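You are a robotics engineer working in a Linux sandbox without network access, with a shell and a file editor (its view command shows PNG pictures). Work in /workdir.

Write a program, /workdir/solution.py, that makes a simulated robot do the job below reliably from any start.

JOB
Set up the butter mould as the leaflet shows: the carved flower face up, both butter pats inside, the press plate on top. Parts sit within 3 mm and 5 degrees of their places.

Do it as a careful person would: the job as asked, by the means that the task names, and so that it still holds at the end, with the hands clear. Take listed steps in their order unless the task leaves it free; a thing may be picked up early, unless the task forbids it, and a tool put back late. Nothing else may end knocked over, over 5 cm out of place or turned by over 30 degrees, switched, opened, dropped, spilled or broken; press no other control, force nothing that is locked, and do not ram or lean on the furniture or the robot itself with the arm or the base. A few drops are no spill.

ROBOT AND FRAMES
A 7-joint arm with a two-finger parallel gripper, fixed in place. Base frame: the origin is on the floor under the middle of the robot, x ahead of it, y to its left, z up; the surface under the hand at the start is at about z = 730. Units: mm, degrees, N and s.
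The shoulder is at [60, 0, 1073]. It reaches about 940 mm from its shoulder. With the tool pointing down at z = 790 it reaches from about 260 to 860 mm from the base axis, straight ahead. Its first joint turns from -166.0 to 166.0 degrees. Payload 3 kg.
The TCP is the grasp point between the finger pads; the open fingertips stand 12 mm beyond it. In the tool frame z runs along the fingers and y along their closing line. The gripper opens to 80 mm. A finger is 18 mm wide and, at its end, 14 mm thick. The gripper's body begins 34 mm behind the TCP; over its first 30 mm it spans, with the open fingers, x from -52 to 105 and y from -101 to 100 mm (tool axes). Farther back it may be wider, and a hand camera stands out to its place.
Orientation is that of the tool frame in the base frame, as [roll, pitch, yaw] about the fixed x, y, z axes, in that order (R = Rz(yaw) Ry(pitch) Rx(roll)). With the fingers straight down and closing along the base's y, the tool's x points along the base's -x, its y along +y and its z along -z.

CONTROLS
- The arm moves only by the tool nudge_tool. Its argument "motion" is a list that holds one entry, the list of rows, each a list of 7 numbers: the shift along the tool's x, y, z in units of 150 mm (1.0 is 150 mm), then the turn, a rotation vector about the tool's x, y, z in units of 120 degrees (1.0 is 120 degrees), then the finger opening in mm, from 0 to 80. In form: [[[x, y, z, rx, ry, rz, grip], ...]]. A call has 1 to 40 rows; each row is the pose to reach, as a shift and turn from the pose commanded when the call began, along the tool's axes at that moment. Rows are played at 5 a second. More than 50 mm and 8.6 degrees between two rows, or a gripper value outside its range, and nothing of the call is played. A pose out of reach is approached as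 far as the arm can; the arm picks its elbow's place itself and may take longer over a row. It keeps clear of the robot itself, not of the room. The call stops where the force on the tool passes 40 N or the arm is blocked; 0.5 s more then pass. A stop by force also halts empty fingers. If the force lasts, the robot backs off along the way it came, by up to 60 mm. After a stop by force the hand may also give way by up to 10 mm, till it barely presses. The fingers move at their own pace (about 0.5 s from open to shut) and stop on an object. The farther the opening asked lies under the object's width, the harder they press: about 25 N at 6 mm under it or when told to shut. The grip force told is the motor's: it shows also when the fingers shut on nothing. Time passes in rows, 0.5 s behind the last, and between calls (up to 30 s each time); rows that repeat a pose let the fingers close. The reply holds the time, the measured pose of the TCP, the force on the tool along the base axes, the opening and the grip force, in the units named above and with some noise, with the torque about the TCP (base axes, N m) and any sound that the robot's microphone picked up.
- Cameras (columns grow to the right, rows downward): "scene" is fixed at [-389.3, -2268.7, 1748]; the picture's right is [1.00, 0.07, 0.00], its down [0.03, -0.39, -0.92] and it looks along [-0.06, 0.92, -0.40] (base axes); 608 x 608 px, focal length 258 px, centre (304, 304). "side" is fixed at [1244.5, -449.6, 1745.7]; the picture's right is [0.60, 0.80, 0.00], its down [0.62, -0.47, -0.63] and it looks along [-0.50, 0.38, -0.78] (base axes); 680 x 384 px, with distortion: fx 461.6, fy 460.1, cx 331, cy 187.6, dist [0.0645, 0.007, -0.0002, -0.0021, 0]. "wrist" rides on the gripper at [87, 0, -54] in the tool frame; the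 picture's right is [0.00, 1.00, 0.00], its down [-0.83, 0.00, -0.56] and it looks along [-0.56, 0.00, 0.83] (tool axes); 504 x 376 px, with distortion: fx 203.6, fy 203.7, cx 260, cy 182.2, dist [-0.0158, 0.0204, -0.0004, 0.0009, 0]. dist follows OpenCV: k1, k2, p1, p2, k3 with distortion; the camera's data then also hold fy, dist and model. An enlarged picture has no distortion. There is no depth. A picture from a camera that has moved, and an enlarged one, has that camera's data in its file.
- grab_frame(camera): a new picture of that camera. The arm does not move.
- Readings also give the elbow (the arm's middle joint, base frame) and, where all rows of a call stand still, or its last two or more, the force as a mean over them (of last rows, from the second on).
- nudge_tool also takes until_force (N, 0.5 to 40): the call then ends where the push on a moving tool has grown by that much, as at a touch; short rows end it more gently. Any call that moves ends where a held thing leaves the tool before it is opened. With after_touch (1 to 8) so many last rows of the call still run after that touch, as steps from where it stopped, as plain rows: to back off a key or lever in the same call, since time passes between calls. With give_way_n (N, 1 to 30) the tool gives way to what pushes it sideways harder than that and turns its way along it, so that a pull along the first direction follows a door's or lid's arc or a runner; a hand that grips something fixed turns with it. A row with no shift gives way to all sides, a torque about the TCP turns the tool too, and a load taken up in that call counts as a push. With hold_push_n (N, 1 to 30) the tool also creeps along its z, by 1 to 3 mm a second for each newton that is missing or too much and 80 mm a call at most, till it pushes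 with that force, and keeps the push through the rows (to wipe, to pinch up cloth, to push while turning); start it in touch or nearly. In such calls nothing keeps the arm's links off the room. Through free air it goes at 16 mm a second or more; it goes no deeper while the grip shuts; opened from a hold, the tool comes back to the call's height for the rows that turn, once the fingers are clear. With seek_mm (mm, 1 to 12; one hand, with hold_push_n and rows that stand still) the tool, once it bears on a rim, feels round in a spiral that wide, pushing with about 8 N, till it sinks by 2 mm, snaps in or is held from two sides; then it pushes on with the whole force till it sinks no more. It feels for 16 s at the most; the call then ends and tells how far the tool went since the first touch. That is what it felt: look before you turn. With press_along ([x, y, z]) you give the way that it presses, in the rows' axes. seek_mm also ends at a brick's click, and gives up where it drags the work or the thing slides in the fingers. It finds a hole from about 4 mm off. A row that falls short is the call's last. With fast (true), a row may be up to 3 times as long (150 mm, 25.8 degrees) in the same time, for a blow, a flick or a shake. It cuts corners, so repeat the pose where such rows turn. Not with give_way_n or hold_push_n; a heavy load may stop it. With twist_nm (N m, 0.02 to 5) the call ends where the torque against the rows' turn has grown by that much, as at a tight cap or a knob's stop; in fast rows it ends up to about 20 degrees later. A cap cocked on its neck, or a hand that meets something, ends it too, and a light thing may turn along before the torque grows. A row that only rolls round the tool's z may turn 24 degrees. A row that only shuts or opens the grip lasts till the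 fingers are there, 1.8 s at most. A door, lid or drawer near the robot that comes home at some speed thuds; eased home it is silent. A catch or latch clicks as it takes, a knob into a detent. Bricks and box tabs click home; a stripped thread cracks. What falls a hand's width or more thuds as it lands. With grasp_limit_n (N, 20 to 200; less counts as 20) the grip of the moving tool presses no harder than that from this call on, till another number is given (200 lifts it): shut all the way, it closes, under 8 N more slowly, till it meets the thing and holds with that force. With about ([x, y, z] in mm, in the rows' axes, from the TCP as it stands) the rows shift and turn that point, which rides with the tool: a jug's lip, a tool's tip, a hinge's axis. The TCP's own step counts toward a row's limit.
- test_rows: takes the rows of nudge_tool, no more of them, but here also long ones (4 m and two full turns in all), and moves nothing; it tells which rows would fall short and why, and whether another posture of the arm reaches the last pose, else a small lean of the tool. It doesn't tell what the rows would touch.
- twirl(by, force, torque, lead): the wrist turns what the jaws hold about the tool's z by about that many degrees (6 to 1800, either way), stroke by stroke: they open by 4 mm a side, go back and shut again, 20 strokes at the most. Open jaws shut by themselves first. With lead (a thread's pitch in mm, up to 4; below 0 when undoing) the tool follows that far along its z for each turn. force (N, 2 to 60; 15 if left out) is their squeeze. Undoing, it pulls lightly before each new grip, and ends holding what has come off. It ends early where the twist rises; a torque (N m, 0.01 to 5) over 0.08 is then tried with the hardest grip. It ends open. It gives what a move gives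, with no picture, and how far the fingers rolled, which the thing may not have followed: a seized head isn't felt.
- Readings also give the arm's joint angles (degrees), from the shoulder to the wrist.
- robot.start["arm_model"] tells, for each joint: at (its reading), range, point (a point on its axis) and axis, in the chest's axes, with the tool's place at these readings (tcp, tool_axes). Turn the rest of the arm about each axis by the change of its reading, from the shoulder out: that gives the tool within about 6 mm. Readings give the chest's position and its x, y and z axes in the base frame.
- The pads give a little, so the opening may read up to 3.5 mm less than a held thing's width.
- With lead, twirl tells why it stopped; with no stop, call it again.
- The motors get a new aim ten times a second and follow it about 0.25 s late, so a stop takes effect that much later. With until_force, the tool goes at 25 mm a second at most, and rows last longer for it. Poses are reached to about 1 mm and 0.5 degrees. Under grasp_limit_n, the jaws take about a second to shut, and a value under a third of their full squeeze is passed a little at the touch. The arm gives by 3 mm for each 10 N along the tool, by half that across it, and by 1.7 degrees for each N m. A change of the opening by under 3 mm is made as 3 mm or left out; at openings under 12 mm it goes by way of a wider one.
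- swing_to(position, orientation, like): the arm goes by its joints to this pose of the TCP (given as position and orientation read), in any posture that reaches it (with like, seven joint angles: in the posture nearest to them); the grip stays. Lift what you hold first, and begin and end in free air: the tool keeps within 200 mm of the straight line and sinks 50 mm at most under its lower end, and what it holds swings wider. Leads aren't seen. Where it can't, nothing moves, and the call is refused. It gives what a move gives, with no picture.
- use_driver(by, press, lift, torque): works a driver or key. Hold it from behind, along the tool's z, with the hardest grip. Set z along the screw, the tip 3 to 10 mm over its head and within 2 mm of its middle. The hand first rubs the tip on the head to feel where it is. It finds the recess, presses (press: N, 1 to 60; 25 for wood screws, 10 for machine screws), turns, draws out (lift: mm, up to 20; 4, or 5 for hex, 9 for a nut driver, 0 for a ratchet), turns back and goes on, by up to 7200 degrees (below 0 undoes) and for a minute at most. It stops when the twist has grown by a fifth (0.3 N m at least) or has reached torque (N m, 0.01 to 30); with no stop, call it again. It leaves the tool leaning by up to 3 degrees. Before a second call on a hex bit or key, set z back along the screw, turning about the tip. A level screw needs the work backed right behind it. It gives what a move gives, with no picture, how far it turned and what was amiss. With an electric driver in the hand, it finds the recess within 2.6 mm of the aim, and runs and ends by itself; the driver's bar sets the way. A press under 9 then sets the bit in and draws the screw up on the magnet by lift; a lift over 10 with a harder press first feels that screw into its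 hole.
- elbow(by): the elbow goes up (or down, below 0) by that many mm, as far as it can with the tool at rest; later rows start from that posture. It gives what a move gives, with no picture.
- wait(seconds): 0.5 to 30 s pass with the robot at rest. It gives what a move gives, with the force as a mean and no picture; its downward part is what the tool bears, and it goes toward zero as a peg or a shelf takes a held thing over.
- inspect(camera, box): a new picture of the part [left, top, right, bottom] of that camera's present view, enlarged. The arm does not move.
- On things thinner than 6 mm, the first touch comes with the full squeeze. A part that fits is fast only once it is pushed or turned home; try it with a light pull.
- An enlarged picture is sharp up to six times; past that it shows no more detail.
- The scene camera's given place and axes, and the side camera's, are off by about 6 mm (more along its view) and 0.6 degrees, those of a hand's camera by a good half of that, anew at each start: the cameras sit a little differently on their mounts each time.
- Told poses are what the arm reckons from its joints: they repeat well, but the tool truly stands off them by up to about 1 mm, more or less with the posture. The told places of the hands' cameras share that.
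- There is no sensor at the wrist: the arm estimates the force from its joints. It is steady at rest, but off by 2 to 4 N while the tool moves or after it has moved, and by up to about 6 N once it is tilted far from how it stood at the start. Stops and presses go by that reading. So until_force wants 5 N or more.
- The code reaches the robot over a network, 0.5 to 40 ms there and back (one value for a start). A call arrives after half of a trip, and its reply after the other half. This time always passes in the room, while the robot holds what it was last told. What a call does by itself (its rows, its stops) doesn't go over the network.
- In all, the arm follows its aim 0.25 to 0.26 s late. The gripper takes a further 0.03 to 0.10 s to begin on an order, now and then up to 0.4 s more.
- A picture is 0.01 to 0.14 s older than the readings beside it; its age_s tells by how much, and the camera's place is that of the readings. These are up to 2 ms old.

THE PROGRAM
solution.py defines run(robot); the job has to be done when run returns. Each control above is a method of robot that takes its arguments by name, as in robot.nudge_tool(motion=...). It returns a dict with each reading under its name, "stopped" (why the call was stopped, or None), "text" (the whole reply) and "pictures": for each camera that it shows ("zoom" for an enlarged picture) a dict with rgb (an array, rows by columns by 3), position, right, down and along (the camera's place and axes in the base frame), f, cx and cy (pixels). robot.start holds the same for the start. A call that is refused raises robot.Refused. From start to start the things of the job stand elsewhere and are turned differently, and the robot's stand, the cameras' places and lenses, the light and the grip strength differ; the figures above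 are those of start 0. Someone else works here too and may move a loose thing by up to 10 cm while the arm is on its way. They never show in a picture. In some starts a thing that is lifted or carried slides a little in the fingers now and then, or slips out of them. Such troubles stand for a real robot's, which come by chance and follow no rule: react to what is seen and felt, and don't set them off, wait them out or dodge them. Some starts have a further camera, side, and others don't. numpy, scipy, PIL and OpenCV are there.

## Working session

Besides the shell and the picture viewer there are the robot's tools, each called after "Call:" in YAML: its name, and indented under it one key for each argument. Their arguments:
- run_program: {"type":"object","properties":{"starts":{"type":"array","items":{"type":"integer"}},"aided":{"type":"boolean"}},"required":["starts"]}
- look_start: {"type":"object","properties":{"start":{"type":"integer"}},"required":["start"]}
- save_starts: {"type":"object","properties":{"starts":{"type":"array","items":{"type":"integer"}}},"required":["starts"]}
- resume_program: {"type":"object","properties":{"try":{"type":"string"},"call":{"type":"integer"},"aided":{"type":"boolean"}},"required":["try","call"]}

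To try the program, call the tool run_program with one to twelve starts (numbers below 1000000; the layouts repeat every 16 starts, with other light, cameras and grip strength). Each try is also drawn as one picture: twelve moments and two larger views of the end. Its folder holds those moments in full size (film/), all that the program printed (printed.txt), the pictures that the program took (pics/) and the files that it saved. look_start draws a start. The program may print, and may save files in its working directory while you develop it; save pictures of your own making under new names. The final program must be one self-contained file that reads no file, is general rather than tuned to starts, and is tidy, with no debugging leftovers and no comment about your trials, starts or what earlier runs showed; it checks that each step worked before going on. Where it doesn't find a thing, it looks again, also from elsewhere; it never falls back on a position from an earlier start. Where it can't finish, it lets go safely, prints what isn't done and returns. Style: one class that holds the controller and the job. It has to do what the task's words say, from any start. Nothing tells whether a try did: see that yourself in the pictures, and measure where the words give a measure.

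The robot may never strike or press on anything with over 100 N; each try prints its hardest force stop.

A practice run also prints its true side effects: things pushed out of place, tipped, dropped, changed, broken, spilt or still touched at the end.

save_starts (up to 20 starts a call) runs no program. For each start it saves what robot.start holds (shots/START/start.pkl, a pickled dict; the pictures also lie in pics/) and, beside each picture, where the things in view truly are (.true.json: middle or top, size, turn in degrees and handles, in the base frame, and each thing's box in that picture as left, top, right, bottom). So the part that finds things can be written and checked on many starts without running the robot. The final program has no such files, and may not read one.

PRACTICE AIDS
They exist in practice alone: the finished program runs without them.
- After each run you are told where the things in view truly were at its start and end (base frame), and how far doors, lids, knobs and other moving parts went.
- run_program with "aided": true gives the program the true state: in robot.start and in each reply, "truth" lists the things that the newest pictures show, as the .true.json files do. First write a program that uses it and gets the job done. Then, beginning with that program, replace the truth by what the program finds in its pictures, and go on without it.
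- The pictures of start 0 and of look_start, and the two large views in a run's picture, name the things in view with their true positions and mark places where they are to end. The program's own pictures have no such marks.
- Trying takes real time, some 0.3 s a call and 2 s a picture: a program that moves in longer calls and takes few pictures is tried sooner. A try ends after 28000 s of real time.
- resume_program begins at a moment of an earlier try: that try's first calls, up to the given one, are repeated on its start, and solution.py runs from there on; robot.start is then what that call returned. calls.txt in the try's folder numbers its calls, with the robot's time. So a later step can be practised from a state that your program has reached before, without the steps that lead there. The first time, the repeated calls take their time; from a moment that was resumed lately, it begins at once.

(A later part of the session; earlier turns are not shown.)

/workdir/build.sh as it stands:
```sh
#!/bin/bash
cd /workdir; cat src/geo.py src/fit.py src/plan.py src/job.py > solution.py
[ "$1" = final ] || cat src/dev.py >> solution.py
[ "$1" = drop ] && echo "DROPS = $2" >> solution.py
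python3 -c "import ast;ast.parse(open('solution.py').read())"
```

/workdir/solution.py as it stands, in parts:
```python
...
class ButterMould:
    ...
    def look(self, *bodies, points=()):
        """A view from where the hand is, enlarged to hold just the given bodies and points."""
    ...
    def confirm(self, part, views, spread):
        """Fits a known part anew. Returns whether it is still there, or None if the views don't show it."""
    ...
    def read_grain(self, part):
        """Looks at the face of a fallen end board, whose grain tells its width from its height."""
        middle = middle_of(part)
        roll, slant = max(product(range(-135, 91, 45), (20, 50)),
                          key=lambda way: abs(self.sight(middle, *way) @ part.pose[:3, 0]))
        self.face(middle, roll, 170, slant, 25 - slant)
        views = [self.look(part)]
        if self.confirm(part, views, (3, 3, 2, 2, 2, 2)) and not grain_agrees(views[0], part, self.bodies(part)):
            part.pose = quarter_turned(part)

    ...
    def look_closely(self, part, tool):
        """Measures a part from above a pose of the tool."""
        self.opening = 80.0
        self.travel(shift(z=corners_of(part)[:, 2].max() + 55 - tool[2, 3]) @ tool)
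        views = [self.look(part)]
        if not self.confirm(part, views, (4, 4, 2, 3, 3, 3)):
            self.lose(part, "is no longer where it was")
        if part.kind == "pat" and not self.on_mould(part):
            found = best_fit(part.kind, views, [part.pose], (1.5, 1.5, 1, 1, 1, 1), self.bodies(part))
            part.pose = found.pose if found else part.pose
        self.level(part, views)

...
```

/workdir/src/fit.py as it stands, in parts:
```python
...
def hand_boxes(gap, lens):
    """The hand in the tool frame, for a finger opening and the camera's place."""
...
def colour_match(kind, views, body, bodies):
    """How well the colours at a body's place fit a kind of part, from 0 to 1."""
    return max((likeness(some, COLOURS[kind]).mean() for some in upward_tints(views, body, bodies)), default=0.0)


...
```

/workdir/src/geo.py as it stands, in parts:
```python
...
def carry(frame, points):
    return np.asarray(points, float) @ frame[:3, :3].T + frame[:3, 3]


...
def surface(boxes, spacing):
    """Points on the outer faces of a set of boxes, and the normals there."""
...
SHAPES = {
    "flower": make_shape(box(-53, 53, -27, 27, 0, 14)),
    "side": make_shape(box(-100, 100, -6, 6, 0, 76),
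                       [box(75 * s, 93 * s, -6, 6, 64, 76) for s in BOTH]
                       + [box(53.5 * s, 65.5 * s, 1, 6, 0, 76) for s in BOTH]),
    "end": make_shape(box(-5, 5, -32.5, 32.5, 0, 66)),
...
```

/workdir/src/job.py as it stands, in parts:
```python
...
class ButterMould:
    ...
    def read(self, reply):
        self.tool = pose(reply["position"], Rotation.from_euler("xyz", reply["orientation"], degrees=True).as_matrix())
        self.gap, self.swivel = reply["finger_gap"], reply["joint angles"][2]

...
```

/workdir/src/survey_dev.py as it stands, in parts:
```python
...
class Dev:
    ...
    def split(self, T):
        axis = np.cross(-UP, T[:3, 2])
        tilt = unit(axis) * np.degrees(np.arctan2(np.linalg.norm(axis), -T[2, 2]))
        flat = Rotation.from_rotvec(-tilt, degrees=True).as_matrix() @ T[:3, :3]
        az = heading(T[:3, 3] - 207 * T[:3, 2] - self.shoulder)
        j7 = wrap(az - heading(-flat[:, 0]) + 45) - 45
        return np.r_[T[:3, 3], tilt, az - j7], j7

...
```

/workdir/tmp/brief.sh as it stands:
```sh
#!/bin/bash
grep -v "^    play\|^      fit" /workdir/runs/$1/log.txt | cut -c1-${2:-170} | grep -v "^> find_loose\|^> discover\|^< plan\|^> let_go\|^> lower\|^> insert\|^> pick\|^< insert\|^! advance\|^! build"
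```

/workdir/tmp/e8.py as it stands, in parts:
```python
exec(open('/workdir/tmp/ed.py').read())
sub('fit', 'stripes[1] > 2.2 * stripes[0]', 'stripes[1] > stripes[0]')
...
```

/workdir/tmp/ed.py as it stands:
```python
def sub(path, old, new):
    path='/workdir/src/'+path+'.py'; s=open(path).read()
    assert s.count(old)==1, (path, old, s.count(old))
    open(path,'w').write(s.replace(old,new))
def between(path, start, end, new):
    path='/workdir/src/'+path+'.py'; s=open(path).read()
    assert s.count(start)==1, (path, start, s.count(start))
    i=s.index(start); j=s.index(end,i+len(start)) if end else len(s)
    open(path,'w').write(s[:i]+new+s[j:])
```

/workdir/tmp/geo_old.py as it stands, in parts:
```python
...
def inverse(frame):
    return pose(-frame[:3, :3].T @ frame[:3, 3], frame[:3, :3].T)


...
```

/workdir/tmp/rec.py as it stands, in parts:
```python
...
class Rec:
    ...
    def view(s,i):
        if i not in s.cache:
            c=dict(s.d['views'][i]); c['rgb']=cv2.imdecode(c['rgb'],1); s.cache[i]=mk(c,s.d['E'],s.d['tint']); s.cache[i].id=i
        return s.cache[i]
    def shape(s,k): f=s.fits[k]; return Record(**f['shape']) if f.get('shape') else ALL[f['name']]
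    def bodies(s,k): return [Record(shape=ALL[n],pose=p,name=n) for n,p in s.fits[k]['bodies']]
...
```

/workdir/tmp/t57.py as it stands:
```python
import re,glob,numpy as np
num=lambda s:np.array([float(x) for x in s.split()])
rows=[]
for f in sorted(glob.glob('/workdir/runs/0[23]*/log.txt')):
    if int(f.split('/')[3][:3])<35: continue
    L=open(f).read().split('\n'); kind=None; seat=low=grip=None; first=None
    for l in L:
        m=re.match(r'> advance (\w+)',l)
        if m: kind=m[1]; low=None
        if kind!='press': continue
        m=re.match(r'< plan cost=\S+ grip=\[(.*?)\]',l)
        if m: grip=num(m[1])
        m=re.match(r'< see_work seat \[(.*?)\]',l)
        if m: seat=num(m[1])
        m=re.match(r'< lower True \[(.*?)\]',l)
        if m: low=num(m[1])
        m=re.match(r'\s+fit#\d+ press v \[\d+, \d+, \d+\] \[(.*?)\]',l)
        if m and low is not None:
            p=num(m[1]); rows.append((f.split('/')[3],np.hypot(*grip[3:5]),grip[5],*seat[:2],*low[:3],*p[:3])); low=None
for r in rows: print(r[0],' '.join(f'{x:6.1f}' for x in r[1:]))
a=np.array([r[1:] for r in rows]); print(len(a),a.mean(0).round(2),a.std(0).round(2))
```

Call:
run_program:
  starts: [100,101,102,103,104,105,106,107]

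```text
start 100: the program ran to its end; ended at 1018 s after 564 calls; force stops 0; side effects: none; picture: runs/035_start100/film.png
truly, at the start (base frame, mm): carved flower plate middle [850.0, -62.0, 747.0], turned 87.0 degrees; grooved side board middle [787.0, 395.0, 780.0], turned -90.0 degrees; dark end board middle [685.0, 458.0, 775.0], turned -90.0 degrees; red clamp middle [577.0, -64.0, 761.0], turned 129.0 degrees; butter pat middle [686.0, -130.0, 761.0], turned 83.0 degrees; grooved side board middle [843.0, 395.0, 780.0], turned -90.0 degrees; dark end board middle [685.0, 402.0, 775.0], turned -90.0 degrees; red clamp middle [681.0, -249.0, 761.0], turned -167.0 degrees; butter pat middle [755.0, -80.0, 761.0], turned -90.0 degrees; knobbed press plate middle [862.0, -220.0, 767.0], turned -82.0 degrees
truly, at the end (base frame, mm): carved flower plate middle [749.0, 141.0, 777.0], turned 90.0 degrees; grooved side board middle [785.0, 141.0, 798.0], turned 90.0 degrees; dark end board middle [750.0, 201.0, 803.0], turned -90.0 degrees; red clamp middle [750.0, 224.0, 826.0], turned 90.0 degrees; butter pat middle [748.0, 115.0, 805.0], turned 90.0 degrees; grooved side board middle [716.0, 141.0, 798.0], turned -90.0 degrees; dark end board middle [750.0, 82.0, 803.0], turned -90.0 degrees; red clamp middle [751.0, 58.0, 826.0], turned -90.0 degrees; knobbed press plate middle [750.0, 141.0, 853.0], turned 91.0 degrees; butter mould sole middle [750.0, 140.0, 758.0], turned -90.0 degrees; blue work board middle [760.0, 140.0, 743.0], turned -90.0 degrees; butter mould leaflet middle [1023.0, 146.0, 863.0], turned -91.0 degrees
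truly, parts that move: pink tartlet box lid turns from 90 (shut) to 0 (open) degrees: 0 at the start, 0 to 0 on the way, 0 at the end
Setback: the flower plate was not seen after sliding it.
Setback: the butter pat does not sit in its place.
Setback: the arm fell short of a pose.
The butter mould is set up.
views 180 cpu 161

start 101: the program ran to its end; ended at 1024 s after 618 calls; force stops 0; side effects: none; picture: runs/035_start101/film.png
truly, at the start (base frame, mm): carved flower plate middle [768.0, -222.0, 747.0], turned 93.0 degrees; grooved side board middle [687.0, 245.0, 780.0], turned -90.0 degrees; dark end board middle [585.0, 308.0, 775.0], turned -90.0 degrees; red clamp middle [567.0, -263.0, 766.0], turned -150.0 degrees; butter pat middle [470.0, -206.0, 751.0], turned -161.0 degrees; grooved side board middle [743.0, 245.0, 780.0], turned -90.0 degrees; dark end board middle [585.0, 252.0, 775.0], turned -90.0 degrees; red clamp middle [648.0, -298.0, 766.0], turned -32.0 degrees; butter pat middle [646.0, -188.0, 761.0], turned -4.0 degrees; knobbed press plate middle [787.0, -364.0, 767.0], turned 15.0 degrees; butter mould sole middle [650.0, -10.0, 758.0], turned -90.0 degrees; blue work board middle [660.0, -10.0, 743.0], turned -90.0 degrees
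truly, at the end (base frame, mm): carved flower plate middle [649.0, -11.0, 777.0], turned -90.0 degrees; grooved side board middle [616.0, -9.0, 798.0], turned -90.0 degrees; dark end board middle [649.0, 50.0, 803.0], turned -90.0 degrees; red clamp middle [650.0, -93.0, 826.0], turned -90.0 degrees; butter pat middle [649.0, -38.0, 805.0], turned -90.0 degrees; grooved side board middle [685.0, -9.0, 798.0], turned 90.0 degrees; dark end board middle [649.0, -69.0, 803.0], turned -90.0 degrees; red clamp middle [650.0, 73.0, 826.0], turned -90.0 degrees; butter pat middle [651.0, 17.0, 805.0], turned 90.0 degrees; knobbed press plate middle [650.0, -10.0, 853.0], turned 90.0 degrees; butter mould sole middle [650.0, -10.0, 758.0], turned -90.0 degrees; blue work board middle [660.0, -10.0, 743.0], turned -90.0 degrees; butter mould leaflet middle [930.0, -43.0, 863.0], turned -92.0 degrees
Setback: the side board slipped out of the fingers.
Setback: the butter pat does not sit in its place.
Setback: the butter pat slipped out of the fingers.
Setback: the press plate does not sit in its place.
The butter mould is set up.
views 191 cpu 159

start 102: the program ran to its end; ended at 855 s after 512 calls; force stops 0; side effects: none; picture: runs/035_start102/film.png
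truly, at the start (base frame, mm): carved flower plate middle [728.0, -14.0, 747.0], turned 89.0 degrees; grooved side board middle [687.0, 445.0, 780.0], turned -90.0 degrees; dark end board middle [585.0, 508.0, 775.0], turned -90.0 degrees; red clamp middle [535.0, -106.0, 761.0], turned 117.0 degrees; butter pat middle [568.0, -20.0, 761.0], turned 11.0 degrees; grooved side board middle [743.0, 445.0, 780.0], turned -90.0 degrees; dark end board middle [585.0, 452.0, 775.0], turned -90.0 degrees; red clamp middle [620.0, -142.0, 766.0], turned -2.0 degrees; butter pat middle [655.0, -30.0, 761.0], turned -90.0 degrees; knobbed press plate middle [713.0, -195.0, 767.0], turned 61.0 degrees; butter mould sole middle [650.0, 190.0, 758.0], turned -90.0 degrees; blue work board middle [660.0, 190.0, 743.0], turned -90.0 degrees; breakfast tray middle [485.0, -100.0, 580.0], turned -90.0 degrees
truly, at the end (base frame, mm): carved flower plate middle [650.0, 191.0, 777.0], turned 90.0 degrees; grooved side board middle [616.0, 190.0, 798.0], turned -90.0 degrees; dark end board middle [651.0, 132.0, 803.0], turned -90.0 degrees; red clamp middle [650.0, 273.0, 826.0], turned 90.0 degrees; butter pat middle [651.0, 217.0, 805.0], turned 90.0 degrees; grooved side board middle [685.0, 190.0, 798.0], turned 90.0 degrees; dark end board middle [650.0, 250.0, 803.0], turned -90.0 degrees; red clamp middle [651.0, 108.0, 826.0], turned 90.0 degrees; butter pat middle [649.0, 164.0, 805.0], turned -90.0 degrees; knobbed press plate middle [651.0, 191.0, 853.0], turned 90.0 degrees; butter mould sole middle [650.0, 190.0, 758.0], turned -90.0 degrees; blue work board middle [660.0, 190.0, 743.0], turned -90.0 degrees; butter mould leaflet middle [933.0, 95.0, 863.0], turned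 -92.0 degrees
Setback: the end board slipped out of the fingers.
Setback: the butter pat does not sit in its place.
The butter mould is set up.
views 160 cpu 128

start 103: the program ran to its end; ended at 821 s after 494 calls; force stops 0; side effects: none; picture: runs/035_start103/film.png
truly, at the start (base frame, mm): carved flower plate middle [755.0, -39.0, 747.0], turned -180.0 degrees; grooved side board middle [687.0, 395.0, 780.0], turned -90.0 degrees; dark end board middle [585.0, 458.0, 775.0], turned -90.0 degrees; red clamp middle [510.0, -123.0, 761.0], turned -120.0 degrees; butter pat middle [483.0, -38.0, 751.0], turned -139.0 degrees; grooved side board middle [743.0, 395.0, 780.0], turned -90.0 degrees; dark end board middle [585.0, 402.0, 775.0], turned -90.0 degrees; red clamp middle [578.0, -244.0, 761.0], turned -139.0 degrees; butter pat middle [615.0, -158.0, 761.0], turned -84.0 degrees; knobbed press plate middle [736.0, -222.0, 767.0], turned 171.0 degrees; butter mould sole middle [650.0, 140.0, 758.0], turned -90.0 degrees; blue work board middle [660.0, 140.0, 743.0], turned -90.0 degrees
truly, at the end (base frame, mm): carved flower plate middle [650.0, 139.0, 777.0], turned -89.0 degrees; grooved side board middle [684.0, 141.0, 798.0], turned 90.0 degrees; dark end board middle [649.0, 200.0, 803.0], turned -90.0 degrees; red clamp middle [649.0, 223.0, 826.0], turned -90.0 degrees; butter pat middle [651.0, 165.0, 805.0], turned -90.0 degrees; grooved side board middle [615.0, 141.0, 798.0], turned -90.0 degrees; dark end board middle [649.0, 81.0, 803.0], turned -90.0 degrees; red clamp middle [650.0, 57.0, 826.0], turned -90.0 degrees; butter pat middle [649.0, 113.0, 805.0], turned -89.0 degrees; knobbed press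 plate middle [649.0, 142.0, 853.0], turned -90.0 degrees; butter mould sole middle [650.0, 140.0, 758.0], turned -90.0 degrees; blue work board middle [660.0, 140.0, 743.0], turned -90.0 degrees; butter mould leaflet middle [937.0, 135.0, 863.0], turned -90.0 degrees
Setback: the butter pat does not sit in its place.
The butter mould is set up.
views 154 cpu 121

start 104: the program ran to its end; ended at 1092 s after 626 calls; force stops 0; side effects: none; picture: runs/035_start104/film.png
truly, at the start (base frame, mm): carved flower plate middle [647.0, 470.0, 747.0], turned -45.0 degrees; grooved side board middle [277.0, 765.0, 780.0], turned -45.0 degrees; dark end board middle [161.0, 738.0, 775.0], turned -45.0 degrees; red clamp middle [608.0, 311.0, 766.0], turned -45.0 degrees; butter pat middle [443.0, 311.0, 751.0], turned 175.0 degrees; grooved side board middle [317.0, 805.0, 780.0], turned -45.0 degrees; dark end board middle [200.0, 698.0, 775.0], turned -45.0 degrees; red clamp middle [662.0, 249.0, 761.0], turned 96.0 degrees; butter pat middle [590.0, 407.0, 761.0], turned -45.0 degrees; knobbed press plate middle [780.0, 407.0, 767.0], turned -74.0 degrees
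truly, at the end (base frame, mm): carved flower plate middle [431.0, 559.0, 777.0], turned -45.0 degrees; grooved side board middle [407.0, 534.0, 798.0], turned -45.0 degrees; dark end board middle [474.0, 516.0, 803.0], turned -45.0 degrees; red clamp middle [491.0, 500.0, 826.0], turned -44.0 degrees; butter pat middle [451.0, 538.0, 805.0], turned 135.0 degrees; grooved side board middle [456.0, 583.0, 798.0], turned 135.0 degrees; dark end board middle [389.0, 599.0, 803.0], turned -45.0 degrees; red clamp middle [374.0, 616.0, 826.0], turned -45.0 degrees; butter pat middle [412.0, 576.0, 805.0], turned -45.0 degrees; knobbed press plate middle [432.0, 558.0, 853.0], turned -45.0 degrees; butter mould sole middle [431.0, 559.0, 758.0], turned -45.0 degrees; blue work board middle [438.0, 566.0, 743.0], turned -45.0 degrees; butter mould leaflet middle [645.0, 734.0, 863.0], turned -43.0 degrees
truly, parts that move: pink tartlet box right front ear turns from 90 (shut) to 0 (open) degrees: -0 at the start, -0 to -0 on the way, -0 at the end
Setback: the end board slipped out of the fingers.
Setback: the clamp slipped out of the fingers.
Setback: the butter pat does not sit in its place.
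Setback: the butter pat does not sit in its place.
The butter mould is set up.
views 192 cpu 204

start 105: the program ran to its end; ended at 769 s after 448 calls; force stops 0; side effects: none; picture: runs/035_start105/film.png
truly, at the start (base frame, mm): carved flower plate middle [755.0, -185.0, 747.0], turned 91.0 degrees; grooved side board middle [687.0, 295.0, 780.0], turned -90.0 degrees; dark end board middle [585.0, 358.0, 775.0], turned -90.0 degrees; red clamp middle [485.0, -112.0, 756.0], turned -5.0 degrees; butter pat middle [573.0, -136.0, 761.0], turned 94.0 degrees; grooved side board middle [743.0, 295.0, 780.0], turned -90.0 degrees; dark end board middle [585.0, 302.0, 775.0], turned -90.0 degrees; red clamp middle [600.0, -310.0, 766.0], turned -90.0 degrees; butter pat middle [655.0, -180.0, 761.0], turned -90.0 degrees; knobbed press plate middle [780.0, -338.0, 767.0], turned 150.0 degrees; butter mould sole middle [650.0, 40.0, 758.0], turned -90.0 degrees; blue work board middle [660.0, 40.0, 743.0], turned -90.0 degrees
truly, at the end (base frame, mm): carved flower plate middle [650.0, 41.0, 777.0], turned -90.0 degrees; grooved side board middle [615.0, 40.0, 798.0], turned -90.0 degrees; dark end board middle [649.0, 100.0, 803.0], turned -90.0 degrees; red clamp middle [649.0, -43.0, 826.0], turned 91.0 degrees; butter pat middle [651.0, 14.0, 805.0], turned 90.0 degrees; grooved side board middle [684.0, 41.0, 798.0], turned 90.0 degrees; dark end board middle [649.0, -19.0, 803.0], turned -90.0 degrees; red clamp middle [649.0, 124.0, 826.0], turned -90.0 degrees; butter pat middle [651.0, 67.0, 805.0], turned -90.0 degrees; knobbed press plate middle [649.0, 40.0, 853.0], turned -90.0 degrees; butter mould sole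 middle [650.0, 40.0, 758.0], turned -90.0 degrees; blue work board middle [660.0, 40.0, 743.0], turned -90.0 degrees; butter mould leaflet middle [926.0, 24.0, 863.0], turned -91.0 degrees
The butter mould is set up.
views 136 cpu 118

start 106: the program ran to its end; ended at 788 s after 463 calls; force stops 0; side effects: none; picture: runs/035_start106/film.png
truly, at the start (base frame, mm): carved flower plate middle [787.0, -18.0, 747.0], turned 88.0 degrees; grooved side board middle [687.0, 345.0, 780.0], turned -90.0 degrees; dark end board middle [585.0, 408.0, 775.0], turned -90.0 degrees; red clamp middle [597.0, -184.0, 766.0], turned 94.0 degrees; butter pat middle [524.0, -58.0, 761.0], turned 82.0 degrees; grooved side board middle [743.0, 345.0, 780.0], turned -90.0 degrees; dark end board middle [585.0, 352.0, 775.0], turned -90.0 degrees; red clamp middle [612.0, -300.0, 761.0], turned -171.0 degrees; butter pat middle [722.0, -161.0, 761.0], turned -1.0 degrees; knobbed press plate middle [732.0, -282.0, 767.0], turned 169.0 degrees; butter mould sole middle [650.0, 90.0, 758.0], turned -90.0 degrees; blue work board middle [660.0, 90.0, 743.0], turned -90.0 degrees
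truly, at the end (base frame, mm): carved flower plate middle [650.0, 90.0, 777.0], turned 90.0 degrees; grooved side board middle [684.0, 91.0, 798.0], turned 90.0 degrees; dark end board middle [650.0, 150.0, 803.0], turned -90.0 degrees; red clamp middle [650.0, 174.0, 826.0], turned 90.0 degrees; butter pat middle [651.0, 64.0, 805.0], turned 91.0 degrees; grooved side board middle [616.0, 91.0, 798.0], turned -90.0 degrees; dark end board middle [651.0, 31.0, 803.0], turned -90.0 degrees; red clamp middle [650.0, 8.0, 826.0], turned -90.0 degrees; butter pat middle [651.0, 116.0, 805.0], turned 90.0 degrees; knobbed press plate middle [651.0, 91.0, 853.0], turned -90.0 degrees; butter mould sole middle [650.0, 90.0, 758.0], turned -90.0 degrees; blue work board middle [660.0, 90.0, 743.0], turned -90.0 degrees; butter mould leaflet middle [933.0, 91.0, 863.0], turned -90.0 degrees
The butter mould is set up.
views 144 cpu 124

start 107: the program ran to its end; ended at 842 s after 486 calls; force stops 0; side effects: none; picture: runs/035_start107/film.png
truly, at the start (base frame, mm): carved flower plate middle [669.0, 515.0, 747.0], turned -55.0 degrees; grooved side board middle [313.0, 730.0, 780.0], turned -45.0 degrees; dark end board middle [196.0, 702.0, 775.0], turned -45.0 degrees; red clamp middle [581.0, 239.0, 761.0], turned 145.0 degrees; butter pat middle [537.0, 307.0, 761.0], turned -157.0 degrees; grooved side board middle [352.0, 769.0, 780.0], turned -45.0 degrees; dark end board middle [235.0, 663.0, 775.0], turned -45.0 degrees; red clamp middle [703.0, 213.0, 761.0], turned 172.0 degrees; butter pat middle [590.0, 375.0, 761.0], turned 121.0 degrees; knobbed press plate middle [781.0, 291.0, 766.0], turned -70.0 degrees
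truly, at the end (base frame, mm): carved flower plate middle [466.0, 524.0, 777.0], turned -45.0 degrees; grooved side board middle [442.0, 500.0, 798.0], turned -45.0 degrees; dark end board middle [424.0, 565.0, 803.0], turned -45.0 degrees; red clamp middle [525.0, 465.0, 826.0], turned 135.0 degrees; butter pat middle [484.0, 507.0, 805.0], turned 135.0 degrees; grooved side board middle [490.0, 548.0, 798.0], turned 135.0 degrees; dark end board middle [508.0, 481.0, 803.0], turned -45.0 degrees; red clamp middle [407.0, 583.0, 826.0], turned 135.0 degrees; butter pat middle [448.0, 543.0, 805.0], turned 135.0 degrees; knobbed press plate middle [466.0, 524.0, 853.0], turned -45.0 degrees; butter mould sole middle [467.0, 523.0, 758.0], turned -45.0 degrees; blue work board middle [474.0, 530.0, 743.0], turned -45.0 degrees; butter mould leaflet middle [682.0, 710.0, 863.0], turned -45.0 degrees
Setback: the butter pat slipped out of the fingers.
The butter mould is set up.
views 148 cpu 140
```

```bash
cd /workdir && sed -i 's/<24: continue/<35: continue/' tmp/t57.py && python3 tmp/t57.py | head -10; n=$(grep -n "not seen after" runs/035_start100/log.txt | head -1 | cut -d: -f1); sed -n "$((n-14)),$((n))p" runs/035_start100/log.txt | cut -c1-150 | sed 's/ str=.*//'; bash tmp/brief.sh 035_start100 150 | grep "flower" | head -8; echo; n=$(grep -n "fell short" runs/035_start100/log.txt | head -1 | cut -d: -f1); sed -n "$((n-7)),$((n))p" runs/035_start100/log.txt | cut -c1-260
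```

```text
035_start100    0.0  120.0    0.1    0.5    0.7   -0.7   86.9   -0.2   -0.1   86.2
035_start101   15.2  -29.8    0.1    0.4   -0.2   -1.0   87.4   -1.5   -1.6   86.8
035_start101    0.0  -90.0   -0.3    0.6   -0.4   -0.1   86.8    0.1    0.3   87.0
035_start102    0.0  -90.0    0.2    0.9   -0.4    0.2   86.7   -0.6    1.1   86.0
035_start103    0.0  -30.0   -0.0    0.3   -0.2   -0.5   86.7   -1.7   -0.6   86.3
035_start104   16.6  -89.4    0.1    0.5    1.2   -0.7   86.4    0.4    0.7   86.1
035_start105    7.5   -0.0   -0.0    0.1    0.7    0.3   85.0    0.1    0.3   86.5
035_start106    0.0  -30.0   -0.3    0.6   -0.2    0.6   86.0   -0.2    0.8   86.4
035_start107    8.3  -89.9   -0.2    0.5   -0.4    0.3   86.2    0.1    1.0   86.4
9 [ 5.290e+00 -3.657e+01 -4.000e-02  4.800e-01  8.000e-02 -1.700e-01
      fit#65 flower v [20] [201.05 102.75   0.16   0.39   0.13  -1.97] d [-0.07  0.55  0.    0.    0.    0.53] s=0.63 e=0.33 n=110
    play 4 [201.72 105.37  69.26] err [-0.27  0.25 -0.04] gap=50.0 g=0.0 F=[0.7, 0.7, 1.1]
    play 7 u [201.75 108.23  30.98] err [-0.22 -0.43 -0.32] gap=50.0 g=0.1 F=[-0.1, 0.4, 2.0]
    play 6 p h [201.95 109.45  28.89] err [-0.81 -0.6   2.13] gap=50.2 g=0.1 F=[0.5, 1.6, 7.6]
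    play 12 p h [271.81  59.32  28.1 ] err [-0.48  2.96  1.78] gap=50.4 g=2.0 F=[4.7, 4.6, 7.4]
    play 11 p h [349.04   3.25  27.75] err [-2.44 -2.75  0.45] gap=50.0 g=0.1 F=[1.2, 0.7, 7.5]
    play 4 [347.37   2.05  43.54] err [ 3.04 -0.15  3.54] gap=50.0 g=0.0 F=[-0.1, 1.1, -0.8]
    play 4 [348.08   1.5   93.74] err [-0.47 -0.46 -0.07] gap=80.0 g=0.2 F=[-0.2, 0.2, -1.8]
      fit#66 flower v [21] [218.99  82.97   0.25   0.66  -0.71  26.03] d [ 0.04  1.48  0.14 -0.03 -0.05  1.32] s=0.43 e=0.27 n=48
      fit#67 flower v [21] [ 218.86   82.77   14.25 -174.74  -40.39   -1.1 ] d [ 0.03 -1.49 -0.14 -0.03  0.05 -1.32] s=0.43 e=0.27 n=48
      fit#68 flower v [21] [213.76  94.66   2.05  -0.05  -0.39  21.36] d [ 1.28  2.91  0.45 -0.25 -0.3   3.87] s=0.32 e=0.52 n=39
      fit#69 flower v [21] [213.67  94.65  16.05 176.84  33.34   0.6 ] d [ 1.21 -2.97 -0.45 -0.25  0.3  -3.87] s=0.32 e=0.52 n=39
      fit#70 flower v [21] [331.87  30.85   0.99  -0.15  -0.23 -64.63] d [-1.43  1.05 -1.06  0.25  0.04  0.17] s=0.54 e=0.35 n=133
      fit#71 flower v [21] [331.85  30.91  14.99 152.   -96.14   0.34] d [-1.42 -0.99  1.06  0.25 -0.04 -0.17] s=0.54 e=0.35 n=133
! slide: RuntimeError('the flower plate was not seen after sliding it')
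< find_loose flower [201.61  99.87   0.38   1.11   0.31  -2.91] mid [850.54 -61.19 746.45] s=0.97 c=0.93 e=0.35 n=659
   flower [201.62  99.89   0.14   0.4    0.14  -2.98] seat=None racked=False
> advance flower t=88 call=58 cpu=78
> make_way flower t=88 call=58 cpu=78
> carry_aside flower  t=88 call=58 cpu=78
> slide flower t=88 call=58 cpu=79
! slide: RuntimeError('the flower plate was not seen after sliding it')
! make_way: RuntimeError('the flower plate was not seen after sliding it')

      fit#453 press v [160] [ 2.37  1.16 97.13 -1.67 -0.28  1.18] d [ 1.6  -0.3   2.63 -2.26 -0.56  1.33] s=0.80 e=0.28 n=127
      fit#454 press v [160] [-7.95 -1.34 90.49 -0.08  5.55 -0.81] d [-8.69 -2.9  -4.04 -0.67  5.27 -0.68] s=0.87 e=0.26 n=120
      fit#455 mould v [160] d [-0.08 -0.42  0.51  0.08  0.04 -0.03] s=0.87 e=0.35 n=308
      fit#456 side v [160] [  -0.13   33.93   19.98    0.02    0.01 -179.99] d [ 0.13  0.07 -0.02 -0.01  0.01  0.01] s=0.96 e=0.11 n=99
      fit#457 side v [160] [  0.12 -34.73  20.3    0.26  -0.04  -0.18] d [ 0.12 -0.73  0.3   0.26 -0.04 -0.18] s=0.94 e=0.26 n=26
< see_work seat [-0.04 -0.58 86.    0.   -0.   -0.02] grip [  -0.      0.24   42.41  -31.31   -8.28 -147.82]
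    play 7 [ -6.71  -3.9  150.47] err [ 1.05  1.96 10.46] gap=31.2 g=40.3 F=[0.1, 0.0, -3.6] str=648 J=[-6, 46, 17, 79, 16, 67, -121] 
! insert: RuntimeError('the arm fell short of a pose')
```

```bash
cd /workdir && export OMP_NUM_THREADS=1 && awk '/advance press/{p=1} p' runs/035_start100/log.txt | grep -v "fit#.*\(mould\|side\)" | head -34 | cut -c1-200 | sed 's/ F=/ F/; s/gap=//' | tail -26; grep "fit#6[345] " runs/035_start100/log.txt | cut -c1-150; python3 tmp/rec.py 035_start100 2 65 70 453 454
```

```text
    play 4 [388.33 113.45 113.17] err [ 0.02  0.15 -0.16] 56.0 g=0.0 F[0.4, 0.2, -0.2] str=690 J=[-9, 63, -13, 59, 19, 39, 9] 
    play 14 u [392.24 111.52  38.66] err [ 0.16 -0.5  -0.2 ] 56.0 g=0.0 F[1.0, 0.9, 0.4] str=688 J=[-9, 70, -12, 60, 20, 26, 8] 
    play 4 [392.14 112.02  38.86] err [-0.28  0.03 -0.13] 31.7 g=42.7 F[-0.1, 0.0, -0.3] str=688 J=[-9, 70, -12, 60, 20, 26, 8] 
    play 5 [394.5  110.38  56.36] err [ 0.06 -0.51  0.1 ] 31.7 g=42.8 F[0.3, 1.2, -2.7] str=684 J=[-9, 67, -12, 62, 20, 26, 8] 
< pick 31.7 at [ 863.96 -243.68  739.49    6.26   -9.22  116.68]
> insert  0 t=876 call=480 cpu=154
    play 20 [232.02  66.06 185.36] err [-0.67 -0.19  0.14] 31.7 g=42.1 F[0.9, -0.2, -0.7] str=651 J=[-9, 43, 1, 78, 8, 52, -41] 
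    play 20 [ -0.37   0.44 186.91] err [-0.31 -0.52 -0.25] 31.5 g=42.6 F[0.5, -1.2, -1.2] str=663 J=[-14, 48, 28, 74, 8, 74, -116] 
      fit#422 press v [154] [  1.22   0.57 145.85  -0.17   0.21   0.16] d [ 1.07  0.27 -0.19  0.09  0.11 -0.05] s=0.95 e=0.15 n=149
      fit#423 press v [154] [  1.34   0.64 145.89  -0.14   0.19   0.17] d [ 1.19  0.33 -0.14  0.13  0.08 -0.04] s=0.95 e=0.14 n=149
< see_work seat [-0.32 -0.1  86.   -0.    0.   -0.13] grip [  -1.24   -0.26   41.46  -39.12  -10.68 -145.49]
    play 5 u [ -0.84  -0.36 160.15] err [ 0.2   0.37 -0.9 ] 31.5 g=42.2 F[1.1, -0.5, -0.4] str=661 J=[-6, 48, 16, 74, 16, 73, -121] 
      fit#427 press v [155] [  0.89   0.69 119.21   0.72  -0.19   0.21] d [ 0.37  0.67  0.52  0.55 -0.03  0.04] s=0.87 e=0.25 n=147
      fit#428 press v [155] [  1.04   0.81 119.28   0.79  -0.23   0.17] d [ 0.52  0.79  0.59  0.63 -0.08  0.01] s=0.89 e=0.24 n=147
< see_work seat [-0.22 -0.3  86.   -0.   -0.   -0.03] grip [  -1.59   -0.53   40.95  -39.38  -11.36 -145.55]
    play 4 u [ -1.9   -0.78 141.34] err [-0.24 -0.09 -0.3 ] 31.5 g=42.1 F[-0.9, 0.6, 0.1] str=663 J=[-6, 50, 16, 73, 16, 72, -122] 
      fit#432 press v [156] [  0.69  -0.4  100.91  -1.05   0.32   0.05] d [ 1.17 -0.15  0.54 -1.04  0.08 -0.03] s=0.91 e=0.15 n=146
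      fit#433 press v [156] [  0.84  -0.29 101.    -0.99   0.33   0.04] d [ 1.32 -0.04  0.63 -0.97  0.09 -0.03] s=0.91 e=0.14 n=146
< see_work seat [-0.27 -0.27 86.   -0.   -0.   -0.07] grip [  -2.82   -1.12   40.4   -38.87  -10.07 -145.49]
    play 20 u [ -2.81  -2.2  136.7 ] err [ 0.97  0.55 -1.78] 31.5 g=41.7 F[0.9, -3.1, -0.3] str=658 J=[-6, 49, 16, 75, 16, 70, -122] 
    play 20 u [ -1.2   -0.81 134.8 ] err [-0.34  0.6  -4.59] 31.5 g=42.0 F[-1.6, -4.6, 6.6] str=659 J=[-6, 50, 16, 75, 16, 70, -122] 
    play 1 u [ -1.3    0.29 132.9 ] err [ 0.83 -0.57 -3.36] 31.4 g=41.2 F[-2.3, -8.0, 10.9] str=659 J=[-6, 50, 16, 75, 16, 70, -122] 
      fit#437 press v [157] [ 4.36  0.81 94.83 -1.33 -0.05  0.58] d [ 3.14 -0.66  2.37 -1.49 -0.51  1.01] s=0.89 e=0.31 n=125
      fit#438 press v [157] [-2.79  0.33 90.98  1.06  1.58  0.34] d [-3.98 -1.2  -1.54  0.89  1.13  0.78] s=0.89 e=0.30 n=94
< see_work seat [ 0.1  -0.09 86.    0.    0.   -0.03] grip [  -5.63   -1.35   38.05  -39.19   -7.67 -146.13]
    play 7 [ -6.31  -1.76 149.11] err [-0.91 -0.31  8.56] 31.4 g=41.2 F[-0.3, -0.9, -1.3] str=659 J=[-6, 48, 16, 75, 16, 71, -121] 
      fit#63 leaflet v 1..19 [134.88 175.85  -8.01 -29.44   1.02  -0.86] d [16.12 -4.69 -1.33  0.17  1.1  -0.67] s=0.78 e=0.58 n=783
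      fit#64 flower v [20] [201.15 102.27   0.58   0.99  -0.2   -2.5 ] d [-0.6   2.36  0.43  0.6  -0.32  0.48] s=0.61 e=0.23 n=117
      fit#65 flower v [20] [201.05 102.75   0.16   0.39   0.13  -1.97] d [-0.07  0.55  0.    0.    0.    0.53] s=0.63 e=0.33 n=110
```

View /workdir/tmp/a.png

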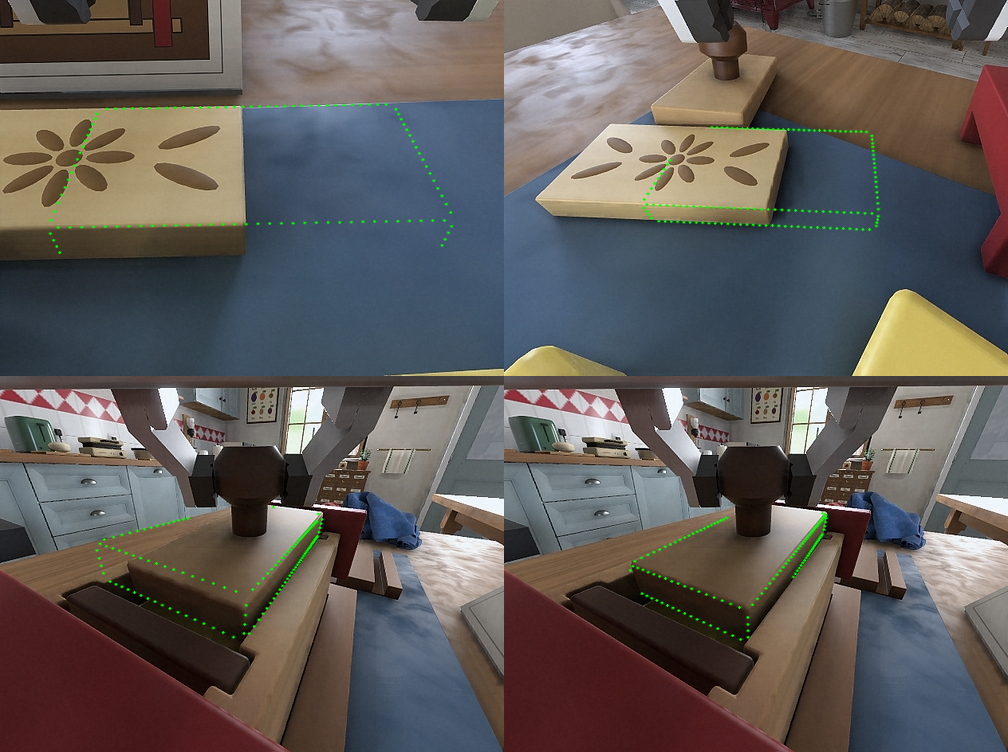

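```bash
cd /workdir && export OMP_NUM_THREADS=1 && cat > tmp/t60.py <<'EOF'
exec(open('/workdir/tmp/rec.py').read().split("if __name__")[0])
import glob
r=Rec('035_start100'); sole=r.d['sole']; lens=tuple(r.d['mount'][:3,3])
for i,k in ((156,432),(157,437),(160,453)):
    tool=r.d['views'][i]['tool']; bodies=[b for b in r.bodies(k) if b.name not in('zone',)]
    for j,b in enumerate(hand_boxes(32,lens)):
        pts=carry(tool,surface(b[None],2)[0]); best=(1e9,None)
        for o in bodies:
            p=carry(inverse(o.pose),pts)
            d=np.linalg.norm(np.maximum(np.maximum(o.shape.boxes[:,0]-p[:,None],p[:,None]-o.shape.boxes[:,1]),0),axis=-1).min()
            if d<best[0]: best=(round(d,1),o.name)
        if best[0]<14: print(i,j,best)
# close looks
rows=[]
for f in sorted(glob.glob('/workdir/runs/03[0-9]*/rec.pkl')):
    run=f.split('/')[3]; r=Rec(run)
    for k,x in enumerate(r.fits):
        if x['name'] in SHAPES and tuple(x['spread']) in ((4,4,2,3,3,3),(3,3,2,2,2,3),(4,4,3,3,3,4)):
            c=np.nan
            if x['support']<0.86 and x['support']>=0.6:
                c=colour_match(x['name'],[r.view(i) for i in x['views']],Record(shape=SHAPES[x['name']],pose=x['pose']),r.bodies(k))
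            rows.append((run,k,x['name'],len(x['views']),x['support'],c,tuple(x['spread'])))
for sp in ((4,4,2,3,3,3),(3,3,2,2,2,3),(4,4,3,3,3,4)):
    s=np.array([x[4] for x in rows if x[6]==sp]); print(sp,len(s),np.histogram(s,[0,.5,.6,.7,.75,.8,.85,.9,1.01])[0])
    print('  ',[(x[0][1:3]+'_'+x[0][9:],x[1],x[2],round(x[4],2),round(float(x[5]),2)) for x in rows if x[6]==sp and 0.6<=x[4]<(0.86 if sp[0]==4 else 0.78)][:40])
EOF
python3 tmp/t60.py
```

```text
157 12 (np.float64(11.7), 'clamp')
160 12 (np.float64(12.7), 'clamp')
(4, 4, 2, 3, 3, 3) 545 [ 16   2   7   0   5   3  24 488]
   [('30_16', 432, 'end', np.float64(0.86), 0.92), ('30_19', 616, 'clamp', np.float64(0.65), 0.89), ('30_19', 631, 'clamp', np.float64(0.65), 0.7), ('30_19', 632, 'clamp', np.float64(0.68), 0.99), ('30_19', 633, 'clamp', np.float64(0.63), 0.7), ('31_17', 297, 'end', np.float64(0.69), 0.96), ('31_17', 303, 'end', np.float64(0.82), 1.0), ('31_17', 306, 'end', np.float64(0.86), 1.0), ('31_17', 330, 'end', np.float64(0.84), 0.97), ('31_17', 344, 'end', np.float64(0.85), 0.94), ('31_18', 265, 'side', np.float64(0.77), 0.12), ('31_18', 266, 'side', np.float64(0.78), 0.19), ('31_19', 386, 'side', np.float64(0.85), 0.8), ('31_19', 561, 'side', np.float64(0.66), 0.0), ('31_19', 562, 'side', np.float64(0.76), 0.0), ('31_19', 707, 'side', np.float64(0.77), 0.0), ('31_19', 867, 'side', np.float64(0.76), 0.0), ('31_19', 1181, 'end', np.float64(0.84), 0.82), ('35_100', 64, 'flower', np.float64(0.61), 0.42)]
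(3, 3, 2, 2, 2, 3) 523 [  0   2  10   8   2  18  65 418]
   [('30_16', 125, 'end', np.float64(0.68), 0.99), ('30_19', 492, 'clamp', np.float64(0.63), 1.0), ('30_19', 512, 'clamp', np.float64(0.72), 1.0), ('30_19', 526, 'clamp', np.float64(0.61), 1.0), ('30_19', 540, 'clamp', np.float64(0.67), 1.0), ('30_19', 554, 'clamp', np.float64(0.66), 1.0), ('30_19', 568, 'clamp', np.float64(0.67), 1.0), ('30_19', 582, 'clamp', np.float64(0.68), 1.0), ('30_19', 596, 'clamp', np.float64(0.7), 1.0), ('30_19', 610, 'clamp', np.float64(0.71), 1.0), ('30_19', 625, 'clamp', np.float64(0.72), 0.99), ('31_17', 243, 'end', np.float64(0.64), 1.0), ('31_17', 259, 'end', np.float64(0.72), 1.0), ('31_17', 314, 'end', np.float64(0.77), 1.0), ('31_17', 326, 'end', np.float64(0.75), 1.0), ('31_19', 1305, 'end', np.float64(0.76), 1.0), ('33_19', 80, 'flower', np.float64(0.61), 0.8), ('33_32', 180, 'end', np.float64(0.74), 1.0), ('33_32', 196, 'end', np.float64(0.65), 0.0), ('33_32', 197, 'end', np.float64(0.71), 0.94)]
(4, 4, 3, 3, 3, 4) 80 [ 0  1  0  0  1  1  9 68]
   [('31_18', 195, 'side', np.float64(0.86), 0.91), ('31_19', 1148, 'end', np.float64(0.82), 0.84), ('34_34', 299, 'end', np.float64(0.79), 0.79)]
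```

```bash
cd /workdir && cat > tmp/e9.py <<'EOF'
exec(open('/workdir/tmp/ed.py').read())
sub('job', '''        """Measures a part from above a pose of the tool."""''', '''        """Measures a part from above a pose of the tool. If it fits much worse than before, it has been moved."""''')
sub('job', '''        views = [self.look(part)]
        if not self.confirm(part, views, (4, 4, 2, 3, 3, 3)):
''', '''        views, before = [self.look(part)], part.support
        if not self.confirm(part, views, (4, 4, 2, 3, 3, 3)) or part.support < 0.75 * before:
''')
EOF
python3 tmp/e9.py && ./build.sh final && awk 'length>120{print FNR": "length}' solution.py; python3 tmp/unused.py; grep -n "open(\|LOG\|pickle\|truth\|^class \|^import\|^from" solution.py; cp -r src old/src_036; md5sum solution.py
```

```text
unused ['run', '__init__']
attrs []
7:from functools import lru_cache
8:from itertools import chain, permutations, product, zip_longest
9:from types import SimpleNamespace as Record
11:import cv2
12:import numpy as np
13:from numpy.linalg import inv as inverse
14:from scipy.ndimage import gaussian_filter1d, maximum_filter1d
15:from scipy.optimize import least_squares
16:from scipy.spatial.transform import Rotation
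980:def steps_into_the_open(top, height, length, ground, shoulder, lens):
1011:        steps = steps_into_the_open(top, height, length, ground, shoulder, lens)
1101:class ButterMould:
ecfe3b30f068a8a63bdb2c9da1f8b231  solution.py
```

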